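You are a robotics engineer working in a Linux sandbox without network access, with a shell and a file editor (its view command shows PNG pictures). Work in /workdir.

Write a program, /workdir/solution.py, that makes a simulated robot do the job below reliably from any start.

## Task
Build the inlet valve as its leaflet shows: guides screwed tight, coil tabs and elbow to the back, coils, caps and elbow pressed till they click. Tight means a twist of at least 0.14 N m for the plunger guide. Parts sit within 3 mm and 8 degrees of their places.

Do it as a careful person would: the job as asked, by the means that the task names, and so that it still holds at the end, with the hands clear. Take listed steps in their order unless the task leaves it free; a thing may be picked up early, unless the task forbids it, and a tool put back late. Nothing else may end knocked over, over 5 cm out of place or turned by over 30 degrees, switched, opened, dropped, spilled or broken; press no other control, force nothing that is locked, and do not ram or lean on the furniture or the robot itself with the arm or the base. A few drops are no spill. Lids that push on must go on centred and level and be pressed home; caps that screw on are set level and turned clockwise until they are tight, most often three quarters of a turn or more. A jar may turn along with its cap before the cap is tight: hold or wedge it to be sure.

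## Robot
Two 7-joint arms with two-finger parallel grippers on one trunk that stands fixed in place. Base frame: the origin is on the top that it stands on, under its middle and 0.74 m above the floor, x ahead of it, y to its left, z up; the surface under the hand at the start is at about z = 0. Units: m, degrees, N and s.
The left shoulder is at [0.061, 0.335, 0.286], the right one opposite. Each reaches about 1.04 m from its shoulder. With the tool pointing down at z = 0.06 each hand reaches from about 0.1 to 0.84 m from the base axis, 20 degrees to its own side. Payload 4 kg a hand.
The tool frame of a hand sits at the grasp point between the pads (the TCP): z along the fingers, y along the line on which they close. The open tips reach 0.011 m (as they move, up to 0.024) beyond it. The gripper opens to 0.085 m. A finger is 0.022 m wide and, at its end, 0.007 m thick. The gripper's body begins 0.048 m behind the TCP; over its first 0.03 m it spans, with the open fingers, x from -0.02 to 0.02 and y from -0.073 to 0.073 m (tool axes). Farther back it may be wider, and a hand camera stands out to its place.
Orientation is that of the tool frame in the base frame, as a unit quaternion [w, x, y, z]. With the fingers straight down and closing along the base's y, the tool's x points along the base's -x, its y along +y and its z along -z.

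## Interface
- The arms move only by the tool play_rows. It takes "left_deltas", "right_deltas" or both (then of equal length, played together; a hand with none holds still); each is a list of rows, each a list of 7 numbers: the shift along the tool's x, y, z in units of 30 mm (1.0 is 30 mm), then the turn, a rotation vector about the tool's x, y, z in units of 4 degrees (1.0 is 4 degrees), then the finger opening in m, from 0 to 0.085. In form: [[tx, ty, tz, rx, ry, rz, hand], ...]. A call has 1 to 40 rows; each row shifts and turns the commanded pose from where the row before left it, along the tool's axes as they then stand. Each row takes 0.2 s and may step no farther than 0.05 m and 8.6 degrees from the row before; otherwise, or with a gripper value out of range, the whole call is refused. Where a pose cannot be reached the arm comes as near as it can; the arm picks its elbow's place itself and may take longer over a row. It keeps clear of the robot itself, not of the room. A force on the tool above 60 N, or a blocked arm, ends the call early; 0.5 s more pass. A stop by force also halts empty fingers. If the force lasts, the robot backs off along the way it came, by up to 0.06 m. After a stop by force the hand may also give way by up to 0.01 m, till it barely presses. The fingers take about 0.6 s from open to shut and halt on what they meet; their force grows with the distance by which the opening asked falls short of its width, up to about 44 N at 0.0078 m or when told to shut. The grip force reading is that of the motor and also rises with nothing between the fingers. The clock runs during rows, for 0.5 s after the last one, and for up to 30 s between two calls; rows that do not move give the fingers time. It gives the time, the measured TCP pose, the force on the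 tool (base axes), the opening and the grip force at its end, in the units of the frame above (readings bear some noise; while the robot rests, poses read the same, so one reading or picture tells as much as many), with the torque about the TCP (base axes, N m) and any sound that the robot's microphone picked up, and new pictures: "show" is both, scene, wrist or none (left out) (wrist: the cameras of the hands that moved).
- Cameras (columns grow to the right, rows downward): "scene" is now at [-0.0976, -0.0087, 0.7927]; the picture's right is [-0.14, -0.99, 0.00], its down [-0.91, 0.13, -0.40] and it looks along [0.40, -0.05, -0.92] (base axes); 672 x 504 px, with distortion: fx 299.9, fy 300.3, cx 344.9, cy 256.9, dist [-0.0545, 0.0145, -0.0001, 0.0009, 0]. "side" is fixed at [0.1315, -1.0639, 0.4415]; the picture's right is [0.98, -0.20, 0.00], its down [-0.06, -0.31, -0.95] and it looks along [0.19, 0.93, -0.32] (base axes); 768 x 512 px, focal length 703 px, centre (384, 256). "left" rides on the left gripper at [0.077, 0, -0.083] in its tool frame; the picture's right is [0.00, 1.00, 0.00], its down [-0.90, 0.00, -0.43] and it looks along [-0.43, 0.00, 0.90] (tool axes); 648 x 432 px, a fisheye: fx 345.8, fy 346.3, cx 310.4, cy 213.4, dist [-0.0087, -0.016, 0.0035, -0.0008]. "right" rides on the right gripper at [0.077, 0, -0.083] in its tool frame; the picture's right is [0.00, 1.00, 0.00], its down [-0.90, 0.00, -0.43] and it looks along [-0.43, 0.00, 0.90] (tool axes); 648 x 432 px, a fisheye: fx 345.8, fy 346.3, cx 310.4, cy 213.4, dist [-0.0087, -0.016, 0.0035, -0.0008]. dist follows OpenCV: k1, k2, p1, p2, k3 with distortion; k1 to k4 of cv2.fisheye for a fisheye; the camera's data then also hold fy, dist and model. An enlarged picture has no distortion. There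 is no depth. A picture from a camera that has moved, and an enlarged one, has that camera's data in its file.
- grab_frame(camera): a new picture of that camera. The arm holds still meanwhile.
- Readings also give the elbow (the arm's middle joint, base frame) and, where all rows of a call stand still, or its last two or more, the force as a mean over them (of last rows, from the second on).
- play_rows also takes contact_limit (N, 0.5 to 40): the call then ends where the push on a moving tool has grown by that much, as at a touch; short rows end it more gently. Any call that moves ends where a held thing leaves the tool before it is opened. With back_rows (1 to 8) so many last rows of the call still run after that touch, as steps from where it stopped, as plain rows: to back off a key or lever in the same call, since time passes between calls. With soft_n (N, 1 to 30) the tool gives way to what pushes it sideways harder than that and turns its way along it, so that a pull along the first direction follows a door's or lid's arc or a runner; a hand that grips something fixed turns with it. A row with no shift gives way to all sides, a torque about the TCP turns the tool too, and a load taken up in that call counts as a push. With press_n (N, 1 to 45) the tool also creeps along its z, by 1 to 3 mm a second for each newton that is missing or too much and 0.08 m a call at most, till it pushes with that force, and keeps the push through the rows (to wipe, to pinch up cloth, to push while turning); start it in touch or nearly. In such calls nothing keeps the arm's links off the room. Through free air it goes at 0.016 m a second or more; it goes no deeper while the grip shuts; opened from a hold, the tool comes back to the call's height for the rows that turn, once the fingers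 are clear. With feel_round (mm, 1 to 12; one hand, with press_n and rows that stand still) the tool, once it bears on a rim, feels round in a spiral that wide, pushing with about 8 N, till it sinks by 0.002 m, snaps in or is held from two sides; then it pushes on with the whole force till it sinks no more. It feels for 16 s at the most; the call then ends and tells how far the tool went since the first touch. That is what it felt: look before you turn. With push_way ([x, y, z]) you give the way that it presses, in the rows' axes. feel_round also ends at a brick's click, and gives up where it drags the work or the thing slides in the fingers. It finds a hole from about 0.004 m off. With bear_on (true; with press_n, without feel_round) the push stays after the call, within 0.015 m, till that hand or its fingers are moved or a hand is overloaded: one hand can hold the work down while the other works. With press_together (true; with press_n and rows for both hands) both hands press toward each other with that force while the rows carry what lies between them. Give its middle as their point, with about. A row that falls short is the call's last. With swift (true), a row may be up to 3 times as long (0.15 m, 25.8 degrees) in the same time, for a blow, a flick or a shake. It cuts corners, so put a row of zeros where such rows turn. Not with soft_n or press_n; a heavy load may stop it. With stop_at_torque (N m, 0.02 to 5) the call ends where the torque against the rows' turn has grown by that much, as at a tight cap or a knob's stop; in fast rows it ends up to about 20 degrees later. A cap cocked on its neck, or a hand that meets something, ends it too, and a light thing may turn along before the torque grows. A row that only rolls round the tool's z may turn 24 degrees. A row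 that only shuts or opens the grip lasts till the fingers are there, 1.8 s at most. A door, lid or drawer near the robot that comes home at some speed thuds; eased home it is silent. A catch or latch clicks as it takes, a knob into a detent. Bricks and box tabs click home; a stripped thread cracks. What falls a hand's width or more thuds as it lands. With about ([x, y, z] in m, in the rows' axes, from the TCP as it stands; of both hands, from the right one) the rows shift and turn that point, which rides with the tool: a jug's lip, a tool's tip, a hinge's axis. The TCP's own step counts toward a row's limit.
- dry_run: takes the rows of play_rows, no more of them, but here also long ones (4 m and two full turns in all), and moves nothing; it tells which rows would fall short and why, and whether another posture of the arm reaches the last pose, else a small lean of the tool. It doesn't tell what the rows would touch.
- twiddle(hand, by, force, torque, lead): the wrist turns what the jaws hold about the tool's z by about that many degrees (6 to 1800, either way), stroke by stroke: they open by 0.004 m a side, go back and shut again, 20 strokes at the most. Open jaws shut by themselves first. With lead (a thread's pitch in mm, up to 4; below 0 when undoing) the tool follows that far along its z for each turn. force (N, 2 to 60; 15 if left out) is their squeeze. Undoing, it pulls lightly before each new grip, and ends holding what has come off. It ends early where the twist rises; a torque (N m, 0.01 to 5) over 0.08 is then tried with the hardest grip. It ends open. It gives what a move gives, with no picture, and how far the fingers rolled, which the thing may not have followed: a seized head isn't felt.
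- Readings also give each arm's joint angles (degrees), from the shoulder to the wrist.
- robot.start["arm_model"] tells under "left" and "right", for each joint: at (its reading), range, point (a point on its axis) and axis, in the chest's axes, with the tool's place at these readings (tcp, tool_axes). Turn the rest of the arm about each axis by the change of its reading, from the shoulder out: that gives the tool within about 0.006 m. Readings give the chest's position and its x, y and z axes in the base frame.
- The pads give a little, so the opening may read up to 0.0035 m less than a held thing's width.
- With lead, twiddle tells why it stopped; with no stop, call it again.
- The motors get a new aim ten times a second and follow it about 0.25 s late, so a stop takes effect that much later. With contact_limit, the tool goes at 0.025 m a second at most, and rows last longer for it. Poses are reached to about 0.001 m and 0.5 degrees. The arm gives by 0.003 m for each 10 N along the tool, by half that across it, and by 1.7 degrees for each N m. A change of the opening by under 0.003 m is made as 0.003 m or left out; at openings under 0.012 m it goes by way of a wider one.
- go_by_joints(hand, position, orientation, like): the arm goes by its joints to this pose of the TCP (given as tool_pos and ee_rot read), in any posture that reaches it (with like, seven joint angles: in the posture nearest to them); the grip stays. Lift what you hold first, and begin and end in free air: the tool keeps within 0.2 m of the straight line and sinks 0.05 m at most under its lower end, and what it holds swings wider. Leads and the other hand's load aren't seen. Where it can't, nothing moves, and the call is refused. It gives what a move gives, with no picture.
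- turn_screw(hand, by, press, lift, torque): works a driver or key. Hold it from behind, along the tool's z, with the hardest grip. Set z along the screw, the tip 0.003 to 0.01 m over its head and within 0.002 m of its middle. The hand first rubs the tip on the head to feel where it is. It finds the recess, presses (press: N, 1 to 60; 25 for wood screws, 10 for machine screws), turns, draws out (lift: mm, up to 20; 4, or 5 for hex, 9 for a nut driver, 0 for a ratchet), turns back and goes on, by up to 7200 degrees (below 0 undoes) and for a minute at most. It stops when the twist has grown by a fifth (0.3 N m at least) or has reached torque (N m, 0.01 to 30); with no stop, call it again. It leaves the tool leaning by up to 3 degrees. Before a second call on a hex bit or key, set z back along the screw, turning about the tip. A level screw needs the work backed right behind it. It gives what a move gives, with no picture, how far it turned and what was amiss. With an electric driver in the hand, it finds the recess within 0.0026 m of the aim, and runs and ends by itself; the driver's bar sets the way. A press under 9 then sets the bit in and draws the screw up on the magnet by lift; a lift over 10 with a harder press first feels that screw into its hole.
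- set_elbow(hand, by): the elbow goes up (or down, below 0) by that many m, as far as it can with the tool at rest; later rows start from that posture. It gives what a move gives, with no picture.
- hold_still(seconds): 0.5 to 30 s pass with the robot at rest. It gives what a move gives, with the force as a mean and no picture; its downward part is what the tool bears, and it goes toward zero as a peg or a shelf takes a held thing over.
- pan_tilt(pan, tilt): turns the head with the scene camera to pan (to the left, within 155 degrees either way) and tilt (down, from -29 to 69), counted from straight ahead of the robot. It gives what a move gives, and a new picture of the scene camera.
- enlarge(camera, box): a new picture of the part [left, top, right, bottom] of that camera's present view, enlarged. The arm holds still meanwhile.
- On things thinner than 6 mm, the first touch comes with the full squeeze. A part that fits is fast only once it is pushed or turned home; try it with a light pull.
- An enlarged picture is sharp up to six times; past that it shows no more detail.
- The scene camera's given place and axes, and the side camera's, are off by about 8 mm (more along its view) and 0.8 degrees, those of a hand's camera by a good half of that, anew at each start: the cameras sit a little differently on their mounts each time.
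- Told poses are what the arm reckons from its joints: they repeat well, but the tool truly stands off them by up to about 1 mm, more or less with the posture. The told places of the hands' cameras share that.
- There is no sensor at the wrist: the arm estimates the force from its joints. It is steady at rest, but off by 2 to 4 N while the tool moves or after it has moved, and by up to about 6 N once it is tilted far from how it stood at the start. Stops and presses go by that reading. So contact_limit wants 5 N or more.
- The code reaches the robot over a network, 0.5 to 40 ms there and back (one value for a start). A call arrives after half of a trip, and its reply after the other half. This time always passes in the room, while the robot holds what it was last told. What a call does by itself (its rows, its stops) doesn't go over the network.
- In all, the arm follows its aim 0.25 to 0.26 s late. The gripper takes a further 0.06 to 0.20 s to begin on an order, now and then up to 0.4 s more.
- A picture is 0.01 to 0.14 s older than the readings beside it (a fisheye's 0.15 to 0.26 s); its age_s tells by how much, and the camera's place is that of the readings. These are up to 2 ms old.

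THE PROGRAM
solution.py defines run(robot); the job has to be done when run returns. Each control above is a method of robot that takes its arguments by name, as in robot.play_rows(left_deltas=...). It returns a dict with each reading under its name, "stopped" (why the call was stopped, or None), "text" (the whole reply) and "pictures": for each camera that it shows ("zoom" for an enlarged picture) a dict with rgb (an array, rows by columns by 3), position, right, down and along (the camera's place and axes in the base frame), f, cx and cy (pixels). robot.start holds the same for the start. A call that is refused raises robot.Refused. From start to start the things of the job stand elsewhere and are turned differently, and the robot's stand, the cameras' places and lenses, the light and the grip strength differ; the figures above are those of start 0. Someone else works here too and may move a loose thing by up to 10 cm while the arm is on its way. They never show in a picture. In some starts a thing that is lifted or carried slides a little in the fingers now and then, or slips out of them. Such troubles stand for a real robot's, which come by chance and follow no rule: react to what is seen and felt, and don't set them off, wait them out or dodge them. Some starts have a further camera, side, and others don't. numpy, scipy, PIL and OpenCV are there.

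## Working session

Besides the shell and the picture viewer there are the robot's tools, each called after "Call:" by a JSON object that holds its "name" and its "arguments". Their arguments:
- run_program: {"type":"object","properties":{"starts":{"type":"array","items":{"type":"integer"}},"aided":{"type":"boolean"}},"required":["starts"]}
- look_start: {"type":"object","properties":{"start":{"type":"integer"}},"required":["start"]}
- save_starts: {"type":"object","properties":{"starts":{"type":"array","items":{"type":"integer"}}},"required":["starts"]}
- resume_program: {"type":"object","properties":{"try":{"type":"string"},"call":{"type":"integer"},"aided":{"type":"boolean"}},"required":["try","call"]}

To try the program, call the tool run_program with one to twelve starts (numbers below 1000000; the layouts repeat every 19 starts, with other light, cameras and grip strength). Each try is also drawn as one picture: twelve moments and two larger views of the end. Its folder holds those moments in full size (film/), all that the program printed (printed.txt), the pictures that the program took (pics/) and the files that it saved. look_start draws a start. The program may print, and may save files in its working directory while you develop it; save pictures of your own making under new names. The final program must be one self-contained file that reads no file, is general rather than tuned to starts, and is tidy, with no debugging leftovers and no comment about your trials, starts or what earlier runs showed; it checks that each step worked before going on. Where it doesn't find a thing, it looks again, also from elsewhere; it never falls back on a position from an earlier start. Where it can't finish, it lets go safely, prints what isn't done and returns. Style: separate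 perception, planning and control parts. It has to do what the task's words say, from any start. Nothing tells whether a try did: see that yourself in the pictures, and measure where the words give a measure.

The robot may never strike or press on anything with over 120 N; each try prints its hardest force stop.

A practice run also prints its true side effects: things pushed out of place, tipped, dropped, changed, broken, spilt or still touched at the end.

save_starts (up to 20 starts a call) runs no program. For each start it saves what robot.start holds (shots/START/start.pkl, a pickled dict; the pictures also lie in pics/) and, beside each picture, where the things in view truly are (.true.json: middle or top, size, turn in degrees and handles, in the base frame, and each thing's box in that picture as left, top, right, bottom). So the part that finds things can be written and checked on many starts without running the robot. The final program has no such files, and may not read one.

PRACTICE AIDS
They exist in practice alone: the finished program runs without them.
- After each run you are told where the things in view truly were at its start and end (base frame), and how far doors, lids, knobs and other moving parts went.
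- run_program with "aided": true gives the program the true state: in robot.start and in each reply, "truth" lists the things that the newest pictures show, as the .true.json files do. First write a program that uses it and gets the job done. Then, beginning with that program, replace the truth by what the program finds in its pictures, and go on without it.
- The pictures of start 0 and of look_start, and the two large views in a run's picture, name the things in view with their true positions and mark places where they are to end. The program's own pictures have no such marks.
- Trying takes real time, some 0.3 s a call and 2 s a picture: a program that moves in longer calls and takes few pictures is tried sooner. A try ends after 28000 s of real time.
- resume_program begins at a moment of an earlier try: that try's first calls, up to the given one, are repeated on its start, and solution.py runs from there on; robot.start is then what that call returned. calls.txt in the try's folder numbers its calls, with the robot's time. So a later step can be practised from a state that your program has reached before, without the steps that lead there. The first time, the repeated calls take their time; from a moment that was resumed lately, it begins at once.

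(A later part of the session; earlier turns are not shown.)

```bash
cd /workdir; cat src/a_geometry.py
```

```text
# ======================================================================================
# Geometry: rigid frames (4 x 4 matrices, metres) and the solids that models are made of
# ======================================================================================

MM = 0.001
UP = np.array([0.0, 0.0, 1.0])


def unit(v):
    v = np.asarray(v, float)
    return v / np.maximum(np.linalg.norm(v, axis=-1, keepdims=True), 1e-12)


def frame(rotation=None, position=(0.0, 0.0, 0.0)):
    result = np.eye(4)
    if rotation is not None:
        result[:3, :3] = rotation
    result[:3, 3] = position
    return result


def shift(x=0.0, y=0.0, z=0.0):
    return frame(None, (x, y, z))


def turn(axis, degrees):
    """A turn about 'x', 'y', 'z' or a vector."""
    axis = np.eye(3)["xyz".index(axis)] if isinstance(axis, str) else unit(axis)
    return frame(Rotation.from_rotvec(axis * np.radians(degrees)).as_matrix())


def turns(axis, degrees):
    """A stack of frames, turned about 'x', 'y' or 'z' by each of the angles."""
    angles = np.radians(np.asarray(degrees, float))
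    first, second = ("xyz".index(axis) + 1) % 3, ("xyz".index(axis) + 2) % 3
    result = np.tile(np.eye(4), angles.shape + (1, 1))
    result[..., first, first] = result[..., second, second] = np.cos(angles)
    result[..., second, first], result[..., first, second] = np.sin(angles), -np.sin(angles)
    return result


def shifts(vectors):
    """A stack of frames, shifted by each of the vectors."""
    result = np.tile(np.eye(4), np.shape(vectors)[:-1] + (1, 1))
    result[..., :3, 3] = vectors
    return result


def raised(poses, height):
    return shift(z=height) @ poses


def turn_onto(a, b):
    """The shortest turn that takes direction a to direction b."""
    axis = np.cross(a, b)
    if np.linalg.norm(axis) < 1e-9:
        axis = np.cross(a, (0.3, 0.5, 0.8))
    return turn(axis, angle_between(a, b))


def angle_between(a, b):
    return np.degrees(np.arccos(np.clip(np.sum(unit(a) * unit(b), axis=-1), -1.0, 1.0)))


def wrapped(degrees):
    return (degrees + 180.0) % 360.0 - 180.0


def heading(pose):
    """The direction of a frame's x axis as seen from above, in degrees."""
    return np.degrees(np.arctan2(pose[..., 1, 0], pose[..., 0, 0]))


def uphill(pose):
    """The direction about a frame's own z axis that points most nearly up, in degrees."""
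    return np.degrees(np.arctan2(pose[2, 1], pose[2, 0]))


def inverse(pose):
    return np.linalg.inv(pose)


def carry(pose, points):
    """Points taken through one frame, or through each of a stack of frames."""
    moved = points @ np.swapaxes(pose[..., :3, :3], -1, -2)
    return moved + (pose[:3, 3] if pose.ndim == 2 else pose[..., None, :3, 3])


def small_move(vector):
    """The frame for three shifts and a rotation vector."""
    return frame(Rotation.from_rotvec(vector[3:]).as_matrix(), vector[:3])


def move_between(a, b):
    """The shifts and the rotation vector that lead from frame a to frame b, in a's axes."""
    step = inverse(a) @ b
    return np.concatenate([step[:3, 3], Rotation.from_matrix(step[:3, :3]).as_rotvec()])


def apart(a, b):
    """The distance and the angle in degrees between two frames."""
    move = move_between(a, b)
    return np.linalg.norm(move[:3]), np.degrees(np.linalg.norm(move[3:]))


def between(a, b, share):
    """The frame that lies a share of the straight way from a to b."""
    return a @ small_move(move_between(a, b) * share)


def ramp(value, zero, one):
    """Runs from 0 to 1 as the value goes from the one mark to the other."""
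    return np.clip((value - zero) / (one - zero), 0.0, 1.0)


def spaced(low, high, step):
    """The middles of equal cells, none longer than step, between two values."""
    count = max(1, int(np.ceil(abs(high - low) / step)))
    return low + (np.arange(count) + 0.5) * (high - low) / count


class Turned:
    """A solid of revolution about the z axis.

    The outline is a closed loop of (radius, height) in mm that runs outward along the bottom
    and up the outside. A word among the corners names the paint of the stretches that follow.
    """

    CELL = 0.1 * MM

    def __init__(self, *outline):
        corners, self.paints, paint = [], [], "plain"
        for item in outline:
            if isinstance(item, str):
                paint = item
            else:
                corners.append(item)
                self.paints.append(paint)
        self.corners = np.array(corners, float) * MM
        self.floor = self.corners[:, 1].min() - 2 * MM
        loop = np.vstack([self.corners, self.corners * (-1, 1)]) - (0.0, self.floor)
        middle = int((loop[:, 0].max() + 2 * MM) / self.CELL)
        mask = np.zeros((int((loop[:, 1].max() + 2 * MM) / self.CELL), 2 * middle + 1), np.uint8)
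        for half in np.split(loop, 2):
            cv2.fillPoly(mask, [np.rint(half / self.CELL + (middle, 0)).astype(np.int32)], 1)
        field = cv2.distanceTransform(1 - mask, cv2.DIST_L2, 5) - cv2.distanceTransform(mask, cv2.DIST_L2, 5)
        self.field = field[:, middle:] * self.CELL

    def stretches(self):
        for i, paint in enumerate(self.paints):
            a, b = self.corners[i], self.corners[(i + 1) % len(self.paints)]
            if max(a[0], b[0]) > 0:
                yield a, b, unit((b[1] - a[1], a[0] - b[0])), paint

    def distance(self, points):
        row = (points[..., 2] - self.floor) / self.CELL
        column = np.hypot(points[..., 0], points[..., 1]) / self.CELL
        rows, columns = self.field.shape
        near_row, near_column = np.clip(row, 0, rows - 1), np.minimum(column, columns - 1)
        beyond = np.hypot(row - near_row, column - near_column) * self.CELL
        return self.field[(near_row + 0.5).astype(int), (near_column + 0.5).astype(int)] + beyond

    def lines(self, eye, step):
        """Points, with directions, on the creases and on the outline as seen from the eye."""
        points, directions = [], []
        for radius, height in self.corners[self.corners[:, 0] > 0]:
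            around = spaced(0, 2 * np.pi, step / radius)
            c, s = np.cos(around), np.sin(around)
            points.append(np.stack([radius * c, radius * s, np.full_like(c, height)], 1))
            directions.append(np.stack([-s, c, 0 * c], 1))
        for a, b, normal, _ in self.stretches():
            reach = normal[0] * np.hypot(eye[0], eye[1])
            offset = normal[0] * a[0] + normal[1] * (a[1] - eye[2])
            if normal[0] < 0.1 or abs(offset) >= reach:
                continue
            along = a + spaced(0, 1, step / np.linalg.norm(b - a))[:, None] * (b - a)
            for side in (-1, 1):
                around = np.arctan2(eye[1], eye[0]) + side * np.arccos(offset / reach)
                lift = np.array([[np.cos(around), np.sin(around), 0], [0, 0, 1]])
                points.append(along @ lift)
                directions.append(np.tile(unit((b - a) @ lift), (len(along), 1)))
        return np.vstack(points), np.vstack(directions)

    def lattice(self, step):
        """Points round each of its corners."""
        around = spaced(0, 2 * np.pi, min(step / self.corners[:, 0].max(), 0.4))
        return np.array([(radius * np.cos(a), radius * np.sin(a), z) for radius, z in self.corners for a in around])

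    def skin(self, step):
        """Patches of the surface: (points, normals scaled by their area, paint)."""
        for a, b, normal, paint in self.stretches():
            length = np.linalg.norm(b - a)
            shares = spaced(0, 1, step / length)
            for radius, height in a + shares[:, None] * (b - a):
                around = spaced(0, 2 * np.pi, step / radius) + height / step
                c, s, one = np.cos(around), np.sin(around), np.ones(len(around))
                area = length / len(shares) * 2 * np.pi * radius / len(around)
                points = np.stack([radius * c, radius * s, height * one], 1)
                normals = np.stack([normal[0] * c, normal[0] * s, normal[1] * one], 1)
                yield points, area * normals, paint


class Block:
    """A box between two corners (mm), with its edges rounded by a radius."""

    def __init__(self, low, high, paint="plain", rounding=0.0):
        low, high = np.array(low, float) * MM, np.array(high, float) * MM
        self.middle, self.half = (low + high) / 2, np.abs(high - low) / 2
        self.paint, self.rounding = paint, rounding * MM

    def distance(self, points):
        out = np.abs(points - self.middle) - self.half + self.rounding
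        return np.linalg.norm(np.maximum(out, 0), axis=-1) + np.minimum(out.max(-1), 0) - self.rounding

    def lines(self, eye, step):
        points, directions = [np.zeros((0, 3))], [np.zeros((0, 3))]
        core = self.half - self.rounding
        for axis, first, second in itertools.product(range(3), (-1, 1), (-1, 1)):
            direction, corner = np.eye(3)[axis], np.roll((0, first, second), axis)
            anchor = self.middle + corner * core
            bulge = unit(np.cross(direction, eye - anchor))
            bulge *= 1 if bulge @ corner > 0 else -1
            if np.any(bulge * corner < 0):
                if self.rounding > 1 * MM:
                    continue
                bulge = unit(corner)
            along = spaced(-core[axis], core[axis], step)
            points.append(anchor + self.rounding * bulge + along[:, None] * direction)
            directions.append(np.tile(direction, (len(along), 1)))
        return np.vstack(points), np.vstack(directions)

    def lattice(self, step):
        """Points all over the surface, with its edges and corners among them."""
        ranges = [np.linspace(-1, 1, int(np.ceil(2 * h / step)) + 1) for h in self.half]
        points = np.array(list(itertools.product(*ranges)))
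        points = points[np.abs(points).max(1) == 1] * self.half
        core = np.clip(points, self.rounding - self.half, self.half - self.rounding)
        return self.middle + core + self.rounding * unit(points - core)

    def skin(self, step):
        for axis, side in itertools.product(range(3), (-1, 1)):
            ranges = [spaced(-h, h, step) for h in self.half]
            ranges[axis] = [side * self.half[axis]]
            points = np.array(list(itertools.product(*ranges))) + self.middle
            area = 4 * np.prod(self.half) / self.half[axis] / len(points)
            yield points, np.tile(side * area * np.eye(3)[axis], (len(points), 1)), self.paint


class Placed:
    """A solid moved to another place."""

    def __init__(self, solid, place):
        self.solid, self.place, self.from_owner = solid, place, inverse(place)

    def distance(self, points):
        return self.solid.distance(carry(self.from_owner, points))

    def lines(self, eye, step):
        points, directions = self.solid.lines(carry(self.from_owner, eye), step)
        return carry(self.place, points), directions @ self.place[:3, :3].T

    def lattice(self, step):
        return carry(self.place, self.solid.lattice(step))

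    def skin(self, step):
        for points, normals, paint in self.solid.skin(step):
            yield carry(self.place, points), normals @ self.place[:3, :3].T, paint


class Cloud:
    """Points in small clusters, each with a ball round it."""

    def __init__(self, points):
        groups = [points]
        while len(groups[0]) > 32:
            groups = [half for group in groups
                      for half in np.array_split(group[np.argsort(group[:, np.ptp(group, axis=0).argmax()])], 2)]
        self.points = np.array([np.resize(group, groups[0].shape) for group in groups])
        self.middles = (self.points.min(1) + self.points.max(1)) / 2
        self.radii = np.linalg.norm(self.points - self.middles[:, None], axis=-1).max(1)

    def lowest(self, poses):
        return (poses[..., 2, :3] @ self.points.reshape(-1, 3).T).min(-1) + poses[..., 2, 3]

    def clearance(self, poses, obstacles, enough=15 * MM):
        """For each pose of the cloud, its least distance from any (model, pose), up to what is enough."""
        gaps = np.full(len(poses), enough)
        for model, pose in obstacles:
            local = inverse(pose) @ poses
            middles = carry(local, self.middles)
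            which, cluster = np.nonzero(np.linalg.norm(middles - model.bounds[0], axis=-1) - self.radii
                                        < model.bounds[1] + enough)
            for solid in model.solids if len(which) else ():
                near = solid.distance(middles[which, cluster]) - self.radii[cluster] < gaps[which] + 2 * MM
                points = carry(local[which[near]], self.points[cluster[near]])
                np.minimum.at(gaps, which[near], solid.distance(points).min(1))
        return gaps


class Model:
    """A rigid thing made of solids."""

    def __init__(self, solids, step=1.5 * MM, floor=None):
        self.solids, self.step = [*solids, floor] if floor else solids, step
        self.floor = floor      # one more solid, on which other things may lie

    def lattices(self):
        return [solid.lattice(max(self.step, 20 * MM)) for solid in self.solids if solid is not self.floor]

    def bounds(self):
        """The middle and the radius of a ball round the whole of it."""
        points = self.skin(2 * self.step)[0]
        middle = (points.min(0) + points.max(0)) / 2
        return middle, np.linalg.norm(points - middle, axis=1).max() + self.step

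    def distance(self, points):
        return np.min([solid.distance(points) for solid in self.solids], axis=0)

    def lowest(self, pose):
        return carry(pose, np.vstack(self.lattices))[:, 2].min()

    def hides(self, points, eye):
        """Whether this thing stands between each point and the eye (both in its own frame)."""
        middle, radius = self.bounds
        rays = unit(eye - points)
        nearest = np.sum((middle - points) * rays, axis=1)
        depth = np.sqrt(np.maximum(radius ** 2 - np.sum((middle - points) ** 2, axis=1) + nearest ** 2, 0))
        travelled = np.maximum(nearest - depth, 0.6 * MM)
        end = np.minimum(nearest + depth, np.linalg.norm(eye - points, axis=1))
        hidden = np.zeros(len(points), bool)
        going = np.flatnonzero(travelled < end)
        for _ in range(40):
            if not len(going):
                break
            gap = self.distance(points[going] + travelled[going, None] * rays[going])
            hidden[going] = gap < -0.2 * MM
            travelled[going] += np.maximum(gap, 0.7 * MM)
            going = going[~hidden[going] & (travelled[going] < end[going])]
        return hidden

    def lines(self, eye):
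        """The points of its edges that can be seen from the eye, with their directions."""
        found = [solid.lines(eye, self.step) for solid in self.solids]
        points, directions = (np.vstack(column) for column in zip(*found))
        seen = ~self.hides(points, eye)
        return points[seen], directions[seen]

    @functools.lru_cache(maxsize=None)
    def skin(self, step):
        """Points, area-scaled normals and paints of the outer surface."""
        patches = [patch for solid in self.solids for patch in solid.skin(step)]
        points, normals = (np.vstack([patch[i] for patch in patches]) for i in (0, 1))
        paints = np.concatenate([[patch[2]] * len(patch[0]) for patch in patches])
        outside = self.distance(points + 0.4 * MM * unit(normals)) > 0.1 * MM
        return points[outside], normals[outside], paints[outside]
```

```bash
cd /workdir; cat src/d_bench.py src/d_spotting.py
```

```text
class Setback(Exception):
    """Something did not go as planned, so things have to be looked at anew."""


@dataclasses.dataclass(eq=False)
class Thing:
    kind: Kind
    pose: np.ndarray
    support: float = 0.0        # the share of its edges that the pictures bore out
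    score: float = 0.0          # all that spoke for it, as an area
    share: float = 0.0          # that as a share of all that could have

    @property
    def merit(self):
        return self.score * self.support * (1.2 if self.tilt < 1 else 1.0)

    @property
    def credible(self):
        return self.support > 0.25 and self.share > 0.15

    @property
    def borne_out(self):
        """For a thing that was fitted to several views at once. Chance marks seldom look like a standing one."""
        if self.tilt < 1:
            return self.support > 0.29 and self.support + self.share > 0.45 and self.share > self.kind.least_share / 2
        return self.support > 0.35 and self.support + self.share > 0.58 and self.share > self.kind.least_share

    @property
    def sure(self):
        return self.support > 0.5 and self.share > 0.33

    def clashes(self, other):
        """Whether the two would take up the same room."""
        if np.linalg.norm(self.middle - other.middle) > self.radius + other.radius:
            return False
        small, large = sorted((self, other), key=lambda thing: thing.radius)
        points, normals, _ = small.kind.model.skin(2 * MM)
        layers = carry(inverse(large.pose) @ small.pose, np.stack([points, points - 1.2 * MM * unit(normals)]))
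        return (np.mean(large.kind.model.distance(layers).min(0) < -0.5 * MM) > 0.08
                or np.linalg.norm(self.middle - other.middle) < small.radius / 2)

    @property
    def body(self):
        return self.kind.model, self.pose

    @property
    def middle(self):
        return carry(self.pose, self.kind.model.bounds[0])

    @property
    def radius(self):
        return self.kind.model.bounds[1]

    @property
    def tilt(self):
        return angle_between(self.pose[:3, 2], UP)


@dataclasses.dataclass(eq=False)
class Bench:
    """What is known of the board, the valve and the loose things round it."""

    board: np.ndarray
    valve: Thing = None
    loose: list = dataclasses.field(default_factory=list)
    shunned: list = dataclasses.field(default_factory=list)     # spots where a part could not be put down

    @property
    def fixed(self):
        return [Thing(kind, self.board @ place) for kind, place in HOLDERS] + [self.valve] * (self.valve is not None)

    @property
    def things(self):
        return self.loose + self.fixed

    def without(self, *things):
        return dataclasses.replace(self, loose=[thing for thing in self.loose if thing not in things])

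    def neighbours(self, thing):
        """The other loose things with the rough gap to each, the nearest first."""
        return sorted(((np.linalg.norm(other.middle - thing.middle) - other.radius - thing.radius, other)
                       for other in self.without(thing).loose), key=lambda pair: pair[0])

    def ground(self, points):
        """The height of the table, the board or the valve's plate under each point, edges aside."""
        height = np.zeros(points.shape[:-1])
        levels = [(self.board, BOARD_HALF, BOARD_TOP)]
        if self.valve:
            levels.append((self.valve.pose, PLATE_HALF, PLATE_TOP))
        for pose, half, top in levels:
            over = np.all(np.abs(carry(inverse(pose), points)[..., :2]) <= half - 2.5 * MM, axis=-1)
            height[over] = pose[2, 3] + top
        return height

    def gap_under(self, kind, pose):
        points = carry(pose, np.vstack([kind.model.skin(2 * MM)[0], *kind.model.lattices]))
        return np.min(points[:, 2] - self.ground(points))

    @property
    def fixtures(self):
        return [(BOARD, self.board), (ROOM, self.board)]

    def obstacles(self, side):
        return [*self.fixtures, (ROBOT[side], np.eye(4)), *(thing.body for thing in self.things)]

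    def blinds(self, target, size):
        """The things that are near enough to hide a target, other than the target itself."""
        return [thing.body for thing in self.things
                if size / 4 < np.linalg.norm(thing.middle - target) < size + thing.radius + 50 * MM]


# Each paint as ranges of brightness, red over green and green over blue, in logarithms against
# the board's grey; then what it costs to find something else where that paint should be.
PAINTS = {
    "red": ((-9, 9), (0.48, 9), (-0.3, 0.35), 1.0),
    "blue": ((-9, 9), (-9, -0.04), (-9, -0.22), 1.0),
    "green": ((-9, 9), (-9, -0.2), (0.1, 9), 1.0),
    "yellow": ((-9, 9), (0.05, 0.6), (0.62, 9), 1.0),
    "black": ((-9, -0.55), (-0.14, 0.14), (-0.14, 0.2), 0.7),
    "white": ((0.1, 9), (-0.03, 0.1), (0.035, 0.2), 0.3),
    "steel": ((-1.4, 9), (-0.1, 0.1), (-0.1, 0.13), 0.25),
}
EDGE_WAYS = 8           # edges are sorted into so many directions
EDGE_WORTH = 3 * MM     # an edge counts as much as a strip of paint this wide


@functools.lru_cache(maxsize=1200)
def aspect(model, direction):
    """What shows of a model from afar: points on its paints and edges, as (point, way, paint, worth)."""
    middle, radius = model.bounds
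    eye = middle + 0.3 * unit(direction)
    points, normals, paints = model.skin(round(radius / 8, 3))
    areas = np.sum(normals * unit(eye - points), axis=1)
    seen = (areas > 0) & np.isin(paints, list(PAINTS))
    seen[seen] = ~model.hides(points[seen], eye)
    every = max(1, round(radius / 9 / model.step))
    edges, ways = (column[::every] for column in model.lines(eye))
    lengths = every * model.step * np.linalg.norm(np.cross(ways, unit(direction)), axis=1)
    return (np.vstack([points[seen], edges]), np.vstack([0 * points[seen], ways]),
            np.array([list(PAINTS).index(paint) for paint in paints[seen]] + [-1] * len(edges)),
            np.concatenate([areas[seen], EDGE_WORTH * lengths]).astype(np.float32))


class Clues:
    """Coarse maps of how much each spot of a view speaks for each paint and each direction of edge."""

    CELL, BORDER = 0.9 * MM, 110

    def __init__(self, view):
        self.view, self.from_base = view, inverse(view.pose)
        size = np.rint(view.size / max(self.CELL * view.focal / view.distance, 1.0)).astype(int)
        self.shrink = view.size / size
        tones = np.log(cv2.resize(view.rgb.astype(np.float32), size, interpolation=cv2.INTER_AREA) + 8) - view.grey
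        features = tones.mean(-1), tones[..., 0] - tones[..., 1], tones[..., 1] - tones[..., 2]
        maps = []
        for paint, (*ranges, cost) in PAINTS.items():
            match = np.prod([ramp(feature, low - soft, low + soft) * ramp(feature, high + soft, high - soft)
                             for feature, (low, high), soft in zip(features, ranges, (0.2, 0.04, 0.04))], axis=0)
            telling = match * ramp(cv2.blur(match, (91, 91)), 0.7, 0.15)
            if paint == "steel":        # it mirrors what is round it, but never quite
                levels = np.clip(features[0] * 50 + 128, 0, 255).astype(np.uint8)
                odd = ramp(np.abs(levels.astype(np.float32) - cv2.medianBlur(levels, 31)), 4, 20)
                telling = np.maximum(0.5 * odd, match * cv2.medianBlur(np.uint8(match < 0.5), 31))
            maps.append(telling - cost * (1 - match))
        maps += self.edge_maps(size)
        self.maps = np.pad(np.array(maps, np.float32), ((0, 0), (self.BORDER,) * 2, (self.BORDER,) * 2))

    def edge_maps(self, size):
        (slope_x, slope_y), noise = self.view.slopes(max(1.1, round(0.35 * self.shrink[0], 1)))
        xx, yy, xy = (np.sum(a * b, axis=-1) for a, b in ((slope_x, slope_x), (slope_y, slope_y), (slope_x, slope_y)))
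        power, way = np.hypot(xx - yy, 2 * xy), np.arctan2(2 * xy, xx - yy)
        strength = power / (power + (0.02 + 3 * noise) ** 2)
        spread = np.ones((int(2 * self.shrink[0]) | 1,) * 2, np.uint8)
        maps = []
        for angle in np.arange(EDGE_WAYS) * 2 * np.pi / EDGE_WAYS:
            along = cv2.dilate(strength * np.maximum(np.cos(way - np.float32(angle)), 0) ** 2, spread)
            along = cv2.resize(along, size, interpolation=cv2.INTER_AREA)
            maps.append(along - cv2.blur(along, (25, 25)) - 0.15)
        return maps

    def cells(self, pixels):
        return np.floor(np.clip((pixels + 0.5) / self.shrink, -1e4, 1e4)).astype(np.int32) + self.BORDER

    def places(self, pixels):
        """Indices into the flattened first map."""
        return self.cells(pixels) @ (1, self.maps.shape[2])

    def erase(self, model, pose):
        """Forgets what a known thing accounts for; of its floor, only the edges."""
        mask, in_camera = np.zeros(self.maps.shape[1:], np.uint8), self.from_base @ pose
        for points in model.lattices:
            points = carry(in_camera, points)
            if np.any(points[:, 2] > 0.02):
                cv2.fillConvexPoly(mask, cv2.convexHull(self.cells(self.view.pixels(points[points[:, 2] > 0.02]))), 1)
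        if model.floor:
            eye = inverse(in_camera)[:3, 3]
            points = model.floor.lines(eye, 2 * MM)[0]
            cells = self.cells(self.view.pixels(carry(in_camera, points[~model.hides(points, eye)])))
            cells = cells[np.all((cells >= 0) & (cells < mask.shape[::-1]), axis=1)]
            mask[cells[:, 1], cells[:, 0]] = 1
        self.maps[:, cv2.dilate(mask, np.ones((5, 5), np.uint8)) > 0] = 0

    def stencil(self, kind, pose):
        """The places in the maps that speak for a thing at a pose, and what each is worth."""
        direction = unit((self.view.eye - pose[:3, 3]) @ pose[:3, :3] - kind.model.bounds[0])
        if kind.round:
            pose = pose @ turns("z", np.degrees(np.arctan2(direction[1], direction[0])))
            direction = 3 * np.array([np.hypot(direction[0], direction[1]), 0, direction[2]])
        points, ways, paints, worth = aspect(kind.model, tuple(np.rint(4 * direction)))
        in_camera = self.from_base @ pose
        pixels = self.view.pixels(carry(in_camera, points))
        run = self.view.pixels(carry(in_camera, points + 1e-4 * ways)) - pixels
        way = np.rint(np.arctan2(-run[:, 0], run[:, 1]) / np.pi * EDGE_WAYS).astype(int) % EDGE_WAYS
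        layers = np.where(paints < 0, len(PAINTS) + way, paints)
        return layers * self.maps[0].size + self.places(pixels), worth

    def weigh(self, thing):
        """All that speaks for a thing (as an area), and that as a share of all that could."""
        places, worth = self.stencil(thing.kind, thing.pose)
        values = self.maps.take(places, mode="clip")
        return values @ worth, values @ worth / max(worth[values != 0].sum(), 0.6 * worth.sum())

    def leads(self, kind):
        """Clusters of pixels at which a thing of this kind may have its middle."""
        radius = kind.model.bounds[1] / self.CELL
        every, span = int(np.clip(radius / 11, 1, 3)), int(1.2 * radius) | 1
        paint = np.maximum(self.maps[list(PAINTS).index(kind.colour)], 0)
        density = cv2.blur(paint, (span, span))[::every, ::every]
        dense = density > 0.07
        cells, density = every * np.argwhere(dense)[:, ::-1], density[dense]
        while len(cells):
            near = np.abs(cells - cells[density.argmax()]).max(1) <= radius
            yield (cells[near] - self.BORDER + 0.5) * self.shrink - 0.5
            cells, density = cells[~near], density[~near]

    def guesses(self, kind, standing):
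        """For each cluster of leads and each way of lying: the best (score, kind, rotation, pixel)."""
        centring, height = shifts(-kind.model.bounds[0]), BOARD_TOP + kind.model.bounds[1] / 2
        for cluster in self.leads(kind):
            centre = cluster.mean(0)
            origin, offsets = shifts(self.view.at_height(centre, height)), self.places(cluster) - self.places(centre)
            for tilt, spin in (rest for rest in kind.rests if (rest[0] == 0) == standing):
                yaws = [0] if kind.round and tilt % 180 == 0 else range(0, 180 if kind.reversible else 360, 15)
                tries = []
                for rotation in turns("z", yaws) @ turns("y", tilt) @ turns("z", spin):
                    places, worth = self.stencil(kind, origin @ rotation @ centring)
                    scores = self.maps.take(offsets[:, None] + places, mode="clip") @ worth
                    if scores.max() > 0.12 * worth.sum():
                        tries.append((scores.max(), kind, rotation, cluster[scores.argmax()]))
                yield from sorted(tries, key=lambda guess: -guess[0])[:1]


def board_grey(view, bench):
    """The board's tone in a view, or None if too little of it shows."""
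    pixels = np.stack(np.meshgrid(*(np.arange(8, n, 16) for n in view.size)), -1).reshape(-1, 2)
    pixels = pixels[bench.ground(view.at_height(pixels, BOARD_TOP)) == BOARD_TOP]
    tones = np.log(view.rgb[pixels[:, 1], pixels[:, 0]].astype(np.float32) + 8)
    tones = tones[np.ptp(tones, axis=1) < 0.25] if len(tones) else tones
    return np.median(tones, axis=0) if len(tones) > 200 else None


def rested(bench, kind, pose, eye):
    """The pose, slid along the line of sight until the thing touches the ground."""
    ray = carry(pose, kind.model.bounds[0]) - eye
    for _ in range(3):
        pose = shifts(-bench.gap_under(kind, pose) * ray / ray[2]) @ pose
    return pose


def mottle(thing, view):
    """How much a view shows edges across the flank of a smooth thing, where it has none."""
    if not thing.kind.smooth:
        return 0.0
    model, eye = thing.kind.model, carry(inverse(thing.pose), view.eye)
    points, normals, _ = model.skin(1.5 * MM)
    facing = (np.sum(unit(normals) * unit(eye - points), axis=1) > 0.4) & (np.abs(unit(normals)[:, 2]) < 0.3)
    points = carry(thing.pose, points[facing])
    pixels, edges = view.project(points), view.project(carry(thing.pose, model.lines(eye)[0]))
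    room = np.linalg.norm(pixels[:, None] - edges, axis=-1).min(1) * np.linalg.norm(eye) / view.focal
    bare = (room > 1.3 * MM) & view.unblocked(points)
    if bare.sum() < 5:
        return 0.0
    along = unit(view.project(points + 1e-4 * thing.pose[:3, 2]) - pixels)
    return view.edges_across(pixels[bare], along[bare], 3)[1].max(1).mean()


def examine(clues, bench, kind, rotation, pixel):
    """Fits one guess to the view."""
    view, (middle, radius) = clues.view, kind.model.bounds
    standing = abs(rotation[2, 2]) > 0.99
    pose = rested(bench, kind, shifts(view.at_height(pixel, 0.02)) @ rotation @ shifts(-middle), view.eye)
    reach = max(radius / MM / (15 if standing else 6), 2.5)
    thing = fit_thing(Thing(kind, pose), [view], (reach, 2, 1), SLIDING if standing else TUMBLING)
    thing.pose = rested(bench, kind, thing.pose, view.eye)
    thing.score, thing.share = clues.weigh(thing)
    thing.support -= mottle(thing, view)
    return thing


def spot(clues, bench, kinds):
    """The things of these kinds that the clues show."""
    clues, found = copy.copy(clues), []
    clues.maps = clues.maps.copy()
    for colour in dict.fromkeys(kind.colour for kind in kinds):
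        fresh = []
        for standing in (True, False):
            guesses = [guess for kind in kinds if kind.colour == colour for guess in clues.guesses(kind, standing)]
            for best in itertools.islice(winners(clues, bench, guesses), 6):
                clashes = [thing for thing in fresh if thing.clashes(best)]
                if best.credible and best.merit > sum(thing.merit for thing in clashes):
                    fresh = [thing for thing in fresh if thing not in clashes] + [best]
            for thing in [thing for thing in fresh if thing.sure]:
                clues.erase(thing.kind.model, thing.pose)
        for thing in fresh:
            clues.erase(thing.kind.model, thing.pose)
        found += fresh
    return found


def winners(clues, bench, guesses):
    """Of each group of guesses that vie for one place, the one that fits best."""
    guesses = sorted(guesses, key=lambda guess: -guess[0])
    while guesses:
        reach = guesses[0][1].model.bounds[1] / clues.CELL * clues.shrink[0]
        near = [np.linalg.norm(guess[3] - guesses[0][3]) < reach for guess in guesses]
        rivals = [examine(clues, bench, *guess[1:]) for guess in list(itertools.compress(guesses, near))[:3]]
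        guesses = [guess for guess, used in zip(guesses, near) if not used]
        yield max(rivals, key=lambda thing: thing.merit)
```

```bash
cd /workdir; cat src/d_studying.py src/h_scouting.py; cat dev/data.py dev/ed.py
```

```text
def clues_in(view, bench):
    """The clues in a view that the robot, the room, the board and the valve do not account for."""
    clues = Clues(view)
    for body in (*view.blinds, *bench.fixtures, (FEET, np.eye(4)), *(thing.body for thing in bench.fixed)):
        clues.erase(*body)
    return clues


def share_shown(view, thing):
    return view.unblocked(carry(thing.pose, thing.kind.model.skin(round(thing.radius / 4, 3))[0])).mean()


def best_of(things):
    """The things that are left when the weaker of any two in one place is dropped."""
    kept = []
    for thing in sorted(things, key=lambda thing: -thing.merit):
        if not any(thing.clashes(other) for other in kept):
            kept.append(thing)
    return kept


def glimpse(view, bench):
    """The loose things that one view seems to show whole."""
    return [thing for thing in spot(clues_in(view, bench), bench, LOOSE_KINDS)
            if share_shown(view, thing) > 0.85 and not any(map(thing.clashes, bench.fixed))]


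def likely_headings(thing, all_clues):
    """A standing thing, turned about its axis in the ways that the clues speak for most."""
    if thing.kind.round:
        return [thing]
    things = [dataclasses.replace(thing, pose=thing.pose @ turned) for turned in turns("z", range(0, 360, 5))]
    scores = np.array([sum(clues.weigh(other)[0] for clues in all_clues) for other in things])
    return [things[index] for index in np.argsort(-scores)[:4]]


def study(views, bench, expected):
    """The loose things, expected or not, that two or more views of one place show together."""
    all_clues = [clues_in(view, bench) for view in views]
    guesses = [thing for clues in all_clues for thing in spot(clues, bench, LOOSE_KINDS)
               if all(share_shown(view, thing) > 0.7 for view in views)]
    landmarks, found = [thing for thing in best_of(guesses) if thing.sure] + bench.fixed, []
    for guess in expected + guesses:
        blinds = [other.body for other in landmarks if not other.clashes(guess)]
        standing, partial = abs(guess.pose[2, 2]) > 0.9999, [view.behind(*blinds) for view in views]
        thing = max((fit_thing(start, partial, (3, 2, 1), SLIDING if standing else TUMBLING)
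                     for start in (likely_headings(guess, all_clues)[:2] if standing else [guess])),
                    key=lambda thing: thing.support)
        thing.score, thing.share = np.mean([clues.weigh(thing) for clues in all_clues], axis=0)
        thing.support -= np.mean([mottle(thing, view) for view in partial])
        gap = bench.gap_under(thing.kind, thing.pose)
        if gap < 6 * MM:
            thing.pose = rested(bench, thing.kind, thing.pose, np.mean([view.eye for view in views], axis=0))
        if thing.support > 0.25 and gap > -3.5 * MM and not any(map(thing.clashes, bench.fixed)):
            found.append(thing)
    return found


def follow_valve(valve, view):
    """The valve where a view shows it, if that is near where it was; else None.

    A grazing view hardly tells depth, so a small move along its line of sight is not believed.
    """
    sight = unit(valve.middle - view.eye)
    for reaches, enough, doubt in (((2.5, 1.5, 1), 0.33, ramp(angle_between(sight, -UP), 50, 70)),
                                   ((9, 6, 4, 2.5, 1.5, 1), 0.42, 0.0)):
        found = fit_thing(valve, [view], reaches, LEVEL)
        if found.support > enough and abs(found.pose[2, 3] - BOARD_TOP) < 3 * MM:
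            place = found.pose[:3, 3] - doubt * sight * (sight @ (found.middle - valve.middle))
            return dataclasses.replace(found, pose=shifts(place) @ turn("z", heading(found.pose)))
    return None


def follow_load(load, view):
    """The thing in the fingers as a view shows it, slid or not, in the tool frame; or None.

    One view hardly tells depth, so a slide is taken to go the way that the weight pulls.
    """
    downhill = unit(-view.tool[2, :3] * (1, 0, 1))
    sight = view.tool @ turn_onto(UP, load.middle - CAMERA_ON_TOOL[:3, 3])

    def fitted(slid):
        start = Thing(load.kind, view.tool @ shifts(slid * MM * downhill) @ load.pose)
        found = fit_thing(start, [view], (2.5, 1.5, 1), PINCHED, sight)
        strayed = np.linalg.norm(found.middle - start.middle) / MM
        found.pose = inverse(view.tool) @ found.pose
        found.score = found.support - 0.05 * bool(slid) - abs(slid) / 200 - strayed / 16
        return found

    best = fitted(0)
    for enough, slides in ((0.48, range(2, 13, 2)), (0.33, (-6, -4, -2, 14, 16, 18))):
        if best.score < enough:
            best = max(best, *map(fitted, slides), key=lambda thing: thing.score)
    return best if best.support > 0.25 else None


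@dataclasses.dataclass
class Misfit:
    """How a part is off its home."""

    across: float
    height: float
    tilt: float
    turned: float

    @classmethod
    def of(cls, step, valve, pose):
        error = inverse(valve.pose @ step.home) @ pose
        if step.kind.reversible and error[2, 2] < 0:
            error = error @ step.kind.flip
        return cls(np.hypot(error[0, 3], error[1, 3]), error[2, 3], angle_between(error[:3, 2], UP),
                   0.0 if step.kind.round else heading(error))

    @classmethod
    def glimpsed(cls, step, valve, pose, eye):
        """The same from one view, in which the part may be a little farther off than it seems."""
        sight = unit(carry(pose, step.kind.model.bounds[0]) - eye)
        misfits = {depth: cls.of(step, valve, shifts(depth * sight) @ pose) for depth in np.arange(7) * MM}
        return misfits[min(misfits, key=lambda depth: misfits[depth].across + 0.45 * depth)]

    def engaged(self, step):
        """Whether the part is in its place as far as a light push brings it."""
        return self.across < 4 * MM and self.height < step.proud + 1.5 * MM and self.tilt < 7

    @property
    def at_home(self):
        return self.across < 2 * MM and abs(self.height) < 2 * MM and self.tilt < 6 and abs(self.turned) < 5


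def presence(part, rest, view):
    """How much a view speaks for a part: its edges should show, and those of the rest behind it should not."""
    part = fit_thing(part, [view.behind(rest)], (1.5, 1), SEATED)
    behind, own = Sighting(view, rest[0], inverse(view.pose) @ rest[1], 1 * MM), inverse(part.pose)
    hidden = part.kind.model.hides(carry(own @ rest[1], behind.points), carry(own, view.eye))
    shown = behind.match(np.zeros(len(hidden)), 0.25 * MM)[1]
    return part.support - shown[hidden].sum() / max(behind.lengths[hidden].sum(), 3.0)


def seated_part(step, valve, others, views):
    """The part of a step as the views show it in the valve, among the parts of the other steps; or None."""
    rest, seat = (valve_with(others).model, valve.pose), valve.pose @ step.home
    partial, all_clues = [view.behind(rest) for view in views], [] if step.kind.round else list(map(Clues, views))

    def best(starts):
        part = max((fit_thing(start, partial, (2.5, 1.5, 1), SEATED) for start in starts), key=lambda fit: fit.support)
        part.share = np.mean([presence(part, rest, view) for view in views])
        return part

    part = best(start for height in np.arange(0, step.proud + 3 * MM, 3.5 * MM)
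                for start in likely_headings(Thing(step.kind, raised(seat, height)), all_clues))
    if part.share < 0.3 and not step.fastening:
        askew = best(Thing(step.kind, raised(seat, tilt / 6 * MM) @ turn("z", way) @ turn("y", tilt))
                     for way in range(0, 360, 45) for tilt in (12, 22))
        if askew.share > max(part.share + 0.1, 0.25):
            return askew
    return part if part.share > 0.15 else None


def seems_gone(step, valve, others, views):
    """Whether views that should show the part of a step in the valve fail to."""
    part, rest = Thing(step.kind, valve.pose @ step.home), (valve_with(others).model, valve.pose)
    return any(presence(part, rest, view) < 0.1 for view in views if share_shown(view.behind(rest), part) > 0.25)


class Scout:
    """Takes the hand cameras where they are needed, and keeps the bench up to date."""

    def __init__(self, robot):
        readings = dict(robot.start)
        self.robot = robot
        self.arms = [Arm(robot, side, readings) for side in OUTWARD]
        self.dice = Dice()
        self.bench = None
        self.fitted = ()        # the steps whose parts are in the valve
        self.doubted = []       # those of them that the latest views did not bear out

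    def use(self, arm):
        """Parks the other arm."""
        for other in self.arms:
            if other is not arm:
                other.park(self.bench)
        return arm

    def look(self, target, distance, slant, radius, earlier=(), arms=None):
        """A view of a ball round the target, from another side than the earlier views."""
        eyes = [view.eye for view in earlier]
        options = [(arm, *vantage(arm, self.bench, target, distance, slant, eyes, self.dice))
                   for arm in arms or self.arms]
        arm, pose, cost = min(options, key=lambda option: option[2] + option[0].parked)
        if not np.isfinite(cost):
            raise Setback("no camera can be brought to look there")
        self.use(arm).travel(self.bench, pose)
        return arm.picture(self.bench, target, radius)

    def look_round(self, target, distance, slants, radius, arms=None):
        views = []
        for slant in slants:
            views.append(self.look(target, distance, slant, radius, views, arms))
        return views

    def get_bearings(self):
        """Finds the board, the valve and the loose things, and calibrates both hand cameras on the way."""
        for arm in self.arms:
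            arm.parked = arm.hop(arm.resting_angles())
        self.bench, views = Bench(self.seek_board()), []
        for arm in self.arms:
            if self.bench.valve is None:
                self.seek_valve([arm])
            valve_views = self.look_round(self.bench.valve.middle, 0.24, (15, 35, 35), 0.085, [arm])
            calibration = calibrate(valve_views, self.bench.valve)
            if calibration is None:
                raise Setback(f"the {arm.side} camera could not be calibrated")
            arm.mounting, self.bench.valve = calibration
            views += self.sweep(0, [OUTWARD[arm.side]], [arm])
        board = find_board(views, 4 * MM) if views else None
        if board is None:
            raise Setback("the hand cameras do not show the board")
        self.bench.board = refine_board(board, views)
        self.take_stock(views)
        for count in (1, 2):
            if any(self.wanting(kind) > 0 for kind in LOOSE_KINDS):
                self.take_stock(self.sweep(count))

    def seek_board(self):
        picture = self.robot.start["pictures"]["scene"]
        for pan, tilt in ((0, 66), (-20, 60), (20, 60), (0, 50)):
            board = find_board([View(picture)], 5 * MM)
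            if board is not None:
                return board
            picture = self.arms[0].call("pan_tilt", pan=pan, tilt=tilt)["pictures"]["scene"]
        raise Setback("the board is not to be seen")

    def seek_valve(self, arms=None):
        for x, y in itertools.product((-0.04, 0.04), (0, 0.18, -0.18)):
            target = carry(self.bench.board, np.array([x, y, 0.03]))
            valve = find_valve(self.look(target, 0.33, 15, 0.17, arms=arms), valve_with(self.fitted), target, 0.12)
            if valve:
                self.bench.valve = on_board(valve)
                return
        raise Setback("the valve is not to be seen")

    def sweep(self, count, sides=(1, -1), arms=None):
        """Views that cover the board and the table before it; each count looks from other places."""
        xs, ys = ((-0.16, 0.04), (0.285, 0.095)) if count == 0 else ((-0.22, -0.08, 0.07), (0.4, 0.24, 0.08))
        views = []
        for side in sides:
            for row, y in enumerate(ys[::side]):
                for x in xs[::(-1) ** row]:
                    target = carry(self.bench.board, np.array([x, side * y, 0.015]))
                    with contextlib.suppress(Setback):
                        views.append(self.look(target, 0.34 if count == 0 else 0.28, (15, 35, 10)[count % 3],
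                                               0.15 if count == 0 else 0.12, arms=arms))
        return views

    def wanting(self, kind):
        """How many more of a kind the leaflet needs than are known."""
        needed = sum(step.kind is kind and step not in self.fitted for step in LEAFLET)
        return needed - sum(thing.kind is kind for thing in self.bench.loose)

    def note(self, things):
        """Puts things on the bench in place of any that were thought to be there."""
        for thing in sorted(things, key=lambda thing: -thing.merit):
            replaced = [other for other in self.bench.loose if other.clashes(thing)]
            if thing.sure or all(other.kind is thing.kind or other.merit < thing.merit for other in replaced):
                self.bench.loose = self.bench.without(*replaced).loose + [thing]

    def take_stock(self, views):
        """Notes what is plain in the views, and looks closely at what might be a missing part."""
        seen = best_of([thing for view in views for thing in glimpse(view, self.bench)])
        self.note([thing for thing in seen if thing.sure])
        hints = sorted((thing for thing in seen if not thing.sure), key=lambda thing: -thing.support * thing.share)
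        for hint in hints:
            if any(self.wanting(kind) > 0 for kind in LOOSE_KINDS if kind.colour == hint.kind.colour):
                if not any(hint.clashes(thing) for thing in self.bench.loose):
                    with contextlib.suppress(Setback):
                        self.inspect(hint)

    def inspect(self, doubted):
        """Looks closely at the place of a thing, which has to show up anew, and returns what is there."""
        views, bench = self.look_round(doubted.middle, 0.2, (25, 35), 0.07), self.bench.without(doubted)
        exposed = [thing for thing in bench.loose if all(
            share_shown(view.behind(*self.bench.blinds(thing.middle, thing.radius)), thing) > 0.9 for view in views)]
        found = study(views, bench, [doubted, *exposed])
        self.bench = bench.without(*(thing for thing in exposed if not any(map(thing.clashes, found))))
        self.note(best_of(thing for thing in found if thing.borne_out))
        return [thing for thing in found if thing in self.bench.loose]

    def search(self, kind, near, count):
        """Looks for a missing part: first round a place, then everywhere."""
        if near is not None:
            self.take_stock(self.look_round(np.array([*near[:2], 0.02]), 0.3, (15, 30), 0.15))
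        if not any(thing.kind is kind for thing in self.bench.loose):
            views = self.sweep(count)
            if count > 1:
                self.bench.loose = [thing for thing in self.bench.loose if thing.sure and thing.kind.colour != kind.colour]
            self.take_stock(views)

    def track_valve(self, *views):
        """Notes where the valve is; returns the views, shifted so that they agree on that."""
        found = [follow_valve(self.bench.valve, view) for view in views]
        if not all(found) or apart(found[0].pose, found[-1].pose)[0] > 4 * MM:
            raise Setback("the valve is not where it was")
        pose = between(found[0].pose, found[-1].pose, 0.5)
        self.bench.valve = dataclasses.replace(found[0], pose=pose)
        return [view.moved(pose @ inverse(valve.pose)) for view, valve in zip(views, found)]

    def view_valve(self, target):
        """Two views of a spot on the valve (in its frame), which is sought anew if it has moved."""
        with contextlib.suppress(Setback):
            return self.track_valve(*self.look_round(carry(self.bench.valve.pose, target), 0.2, (30, 35), 0.08))
        self.seek_valve()
        return self.track_valve(*self.look_round(carry(self.bench.valve.pose, target), 0.22, (20, 30), 0.09))

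    def review(self, step):
        """How the part of a step sits in the valve, or None if it is not there. Other parts may come into doubt."""
        views = self.view_valve(step.home[:3, 3] * (1, 0.6, 1) + step.kind.height / 2 * UP)
        valve, others = self.bench.valve, self.others(step)
        part = seated_part(step, valve, others, views)
        self.set_fitted([*others, step] if part else others)
        self.doubted = [other for other in others if not other.fastening and not covered(other, self.fitted)
                        and seems_gone(other, valve, self.others(other), views)]
        return part and Misfit.of(step, valve, part.pose)

    def set_fitted(self, steps):
        self.fitted = tuple(step for step in LEAFLET if step in steps)
        self.bench.valve.kind = valve_with(self.fitted)

    def others(self, step):
        return tuple(other for other in self.fitted if other is not step)

    def heard_click(self):
        return any("snap" in sound or "click" in sound for arm in self.arms for sound in arm.sounds)

    def forget_sounds(self):
        for arm in self.arms:
            arm.sounds.clear()
import sys,pickle,glob,time; sys.path.insert(0,'/workdir')
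from lib import *
from mont import mont
np.set_printoptions(precision=4,suppress=True,linewidth=170)
def load(run):
    L=pickle.load(open(glob.glob('/workdir/runs/%s/log.pkl'%run)[0],'rb'))
    for l in L:
        if 'view' in l:
            v=View.__new__(View); v.__dict__.update(l['view']); v.rgb=cv2.imdecode(np.frombuffer(v.rgb,np.uint8),1); l['view']=v; v.slopes=Raster(v.rgb).slopes; v.distance=np.linalg.norm(v.eye-l['target']) if 'target' in l else .3; v.blinds=[(hand_shape(round(l.get('gap',.085)/MM))[0],v.tool)]
    return L
def bgr(v): return np.ascontiguousarray(v.rgb[...,::-1])
def draw(im,v,model,pose,col=(0,255,255),scale=1):
    p,_=model.lines(carry(inverse(pose),v.pose[:3,3]))
    for x,y in (v.project(carry(pose,p))+.5)*scale-.5: cv2.circle(im,(int(round(x*4)),int(round(y*4))),2,col,-1,cv2.LINE_AA,2)
    return im
MOUNT=pickle.load(open('/workdir/dev/mount.pkl','rb'))
RUNS=sorted({k[0] for k in MOUNT})
def loadc(run):
    L=load(run)
    for l in L:
        if 'view' in l: l['view'].pose=l['view'].mounted(MOUNT[run,l['side']])
    return L
def rect(v,x0,x1,y0,y1,z,cell):
    g=np.stack(np.broadcast_arrays(np.arange(x1,x0,-cell)[:,None],np.arange(y1,y0,-cell),z),-1)
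    return cv2.remap(bgr(v),v.project(g).astype(np.float32),None,cv2.INTER_LINEAR)
NAMES={'valve diaphragm':DIAPHRAGM,'steel plunger':PLUNGER,'filter screen':SCREEN,'plunger guide':GUIDE,'red coil':COILS['red'],'blue coil':COILS['blue'],'red dust cap':CAPS['red'],'blue dust cap':CAPS['blue'],'outlet elbow':ELBOW,'valve body':VALVE}
def true_pose(t):
    """pose from the truth, where it can be told (else None)"""
    k=NAMES[t['name']]; c=np.array(t['centre'])
    if k is VALVE: return shift(c[0],c[1],0.011)@turn('z',t['yaw']+90)
    if t['tilt']==0:
        R=turn('z',t['yaw']+90); off=np.array([0.007 if 'coil' in t['name'] else 0,0,k.height/2])
        p=shifts(c)@R@shifts(-off); p[2,3]=t['foot_top_z'][0]; return p
    if k is GUIDE: return shifts(c)@turn('z',t['yaw'])@turn('y',t['tilt'])@shift(z=-k.height/2)
def box_centre(th):
    p=th.kind.model.skin(2*MM)[0]; return carry(th.pose,(p.min(0)+p.max(0))/2)
KINDS = LOOSE_KINDS[:6] + [h[0] for h in HOLDERS[:2]] + LOOSE_KINDS[6:]
def sub(p,a,b):
    import glob
    p=glob.glob('/workdir/src/%s*'%p)[0] if '/' not in p else '/workdir/'+p
    s=open(p).read(); assert s.count(a)==1,(p,s.count(a),a); open(p,'w').write(s.replace(a,b))
```

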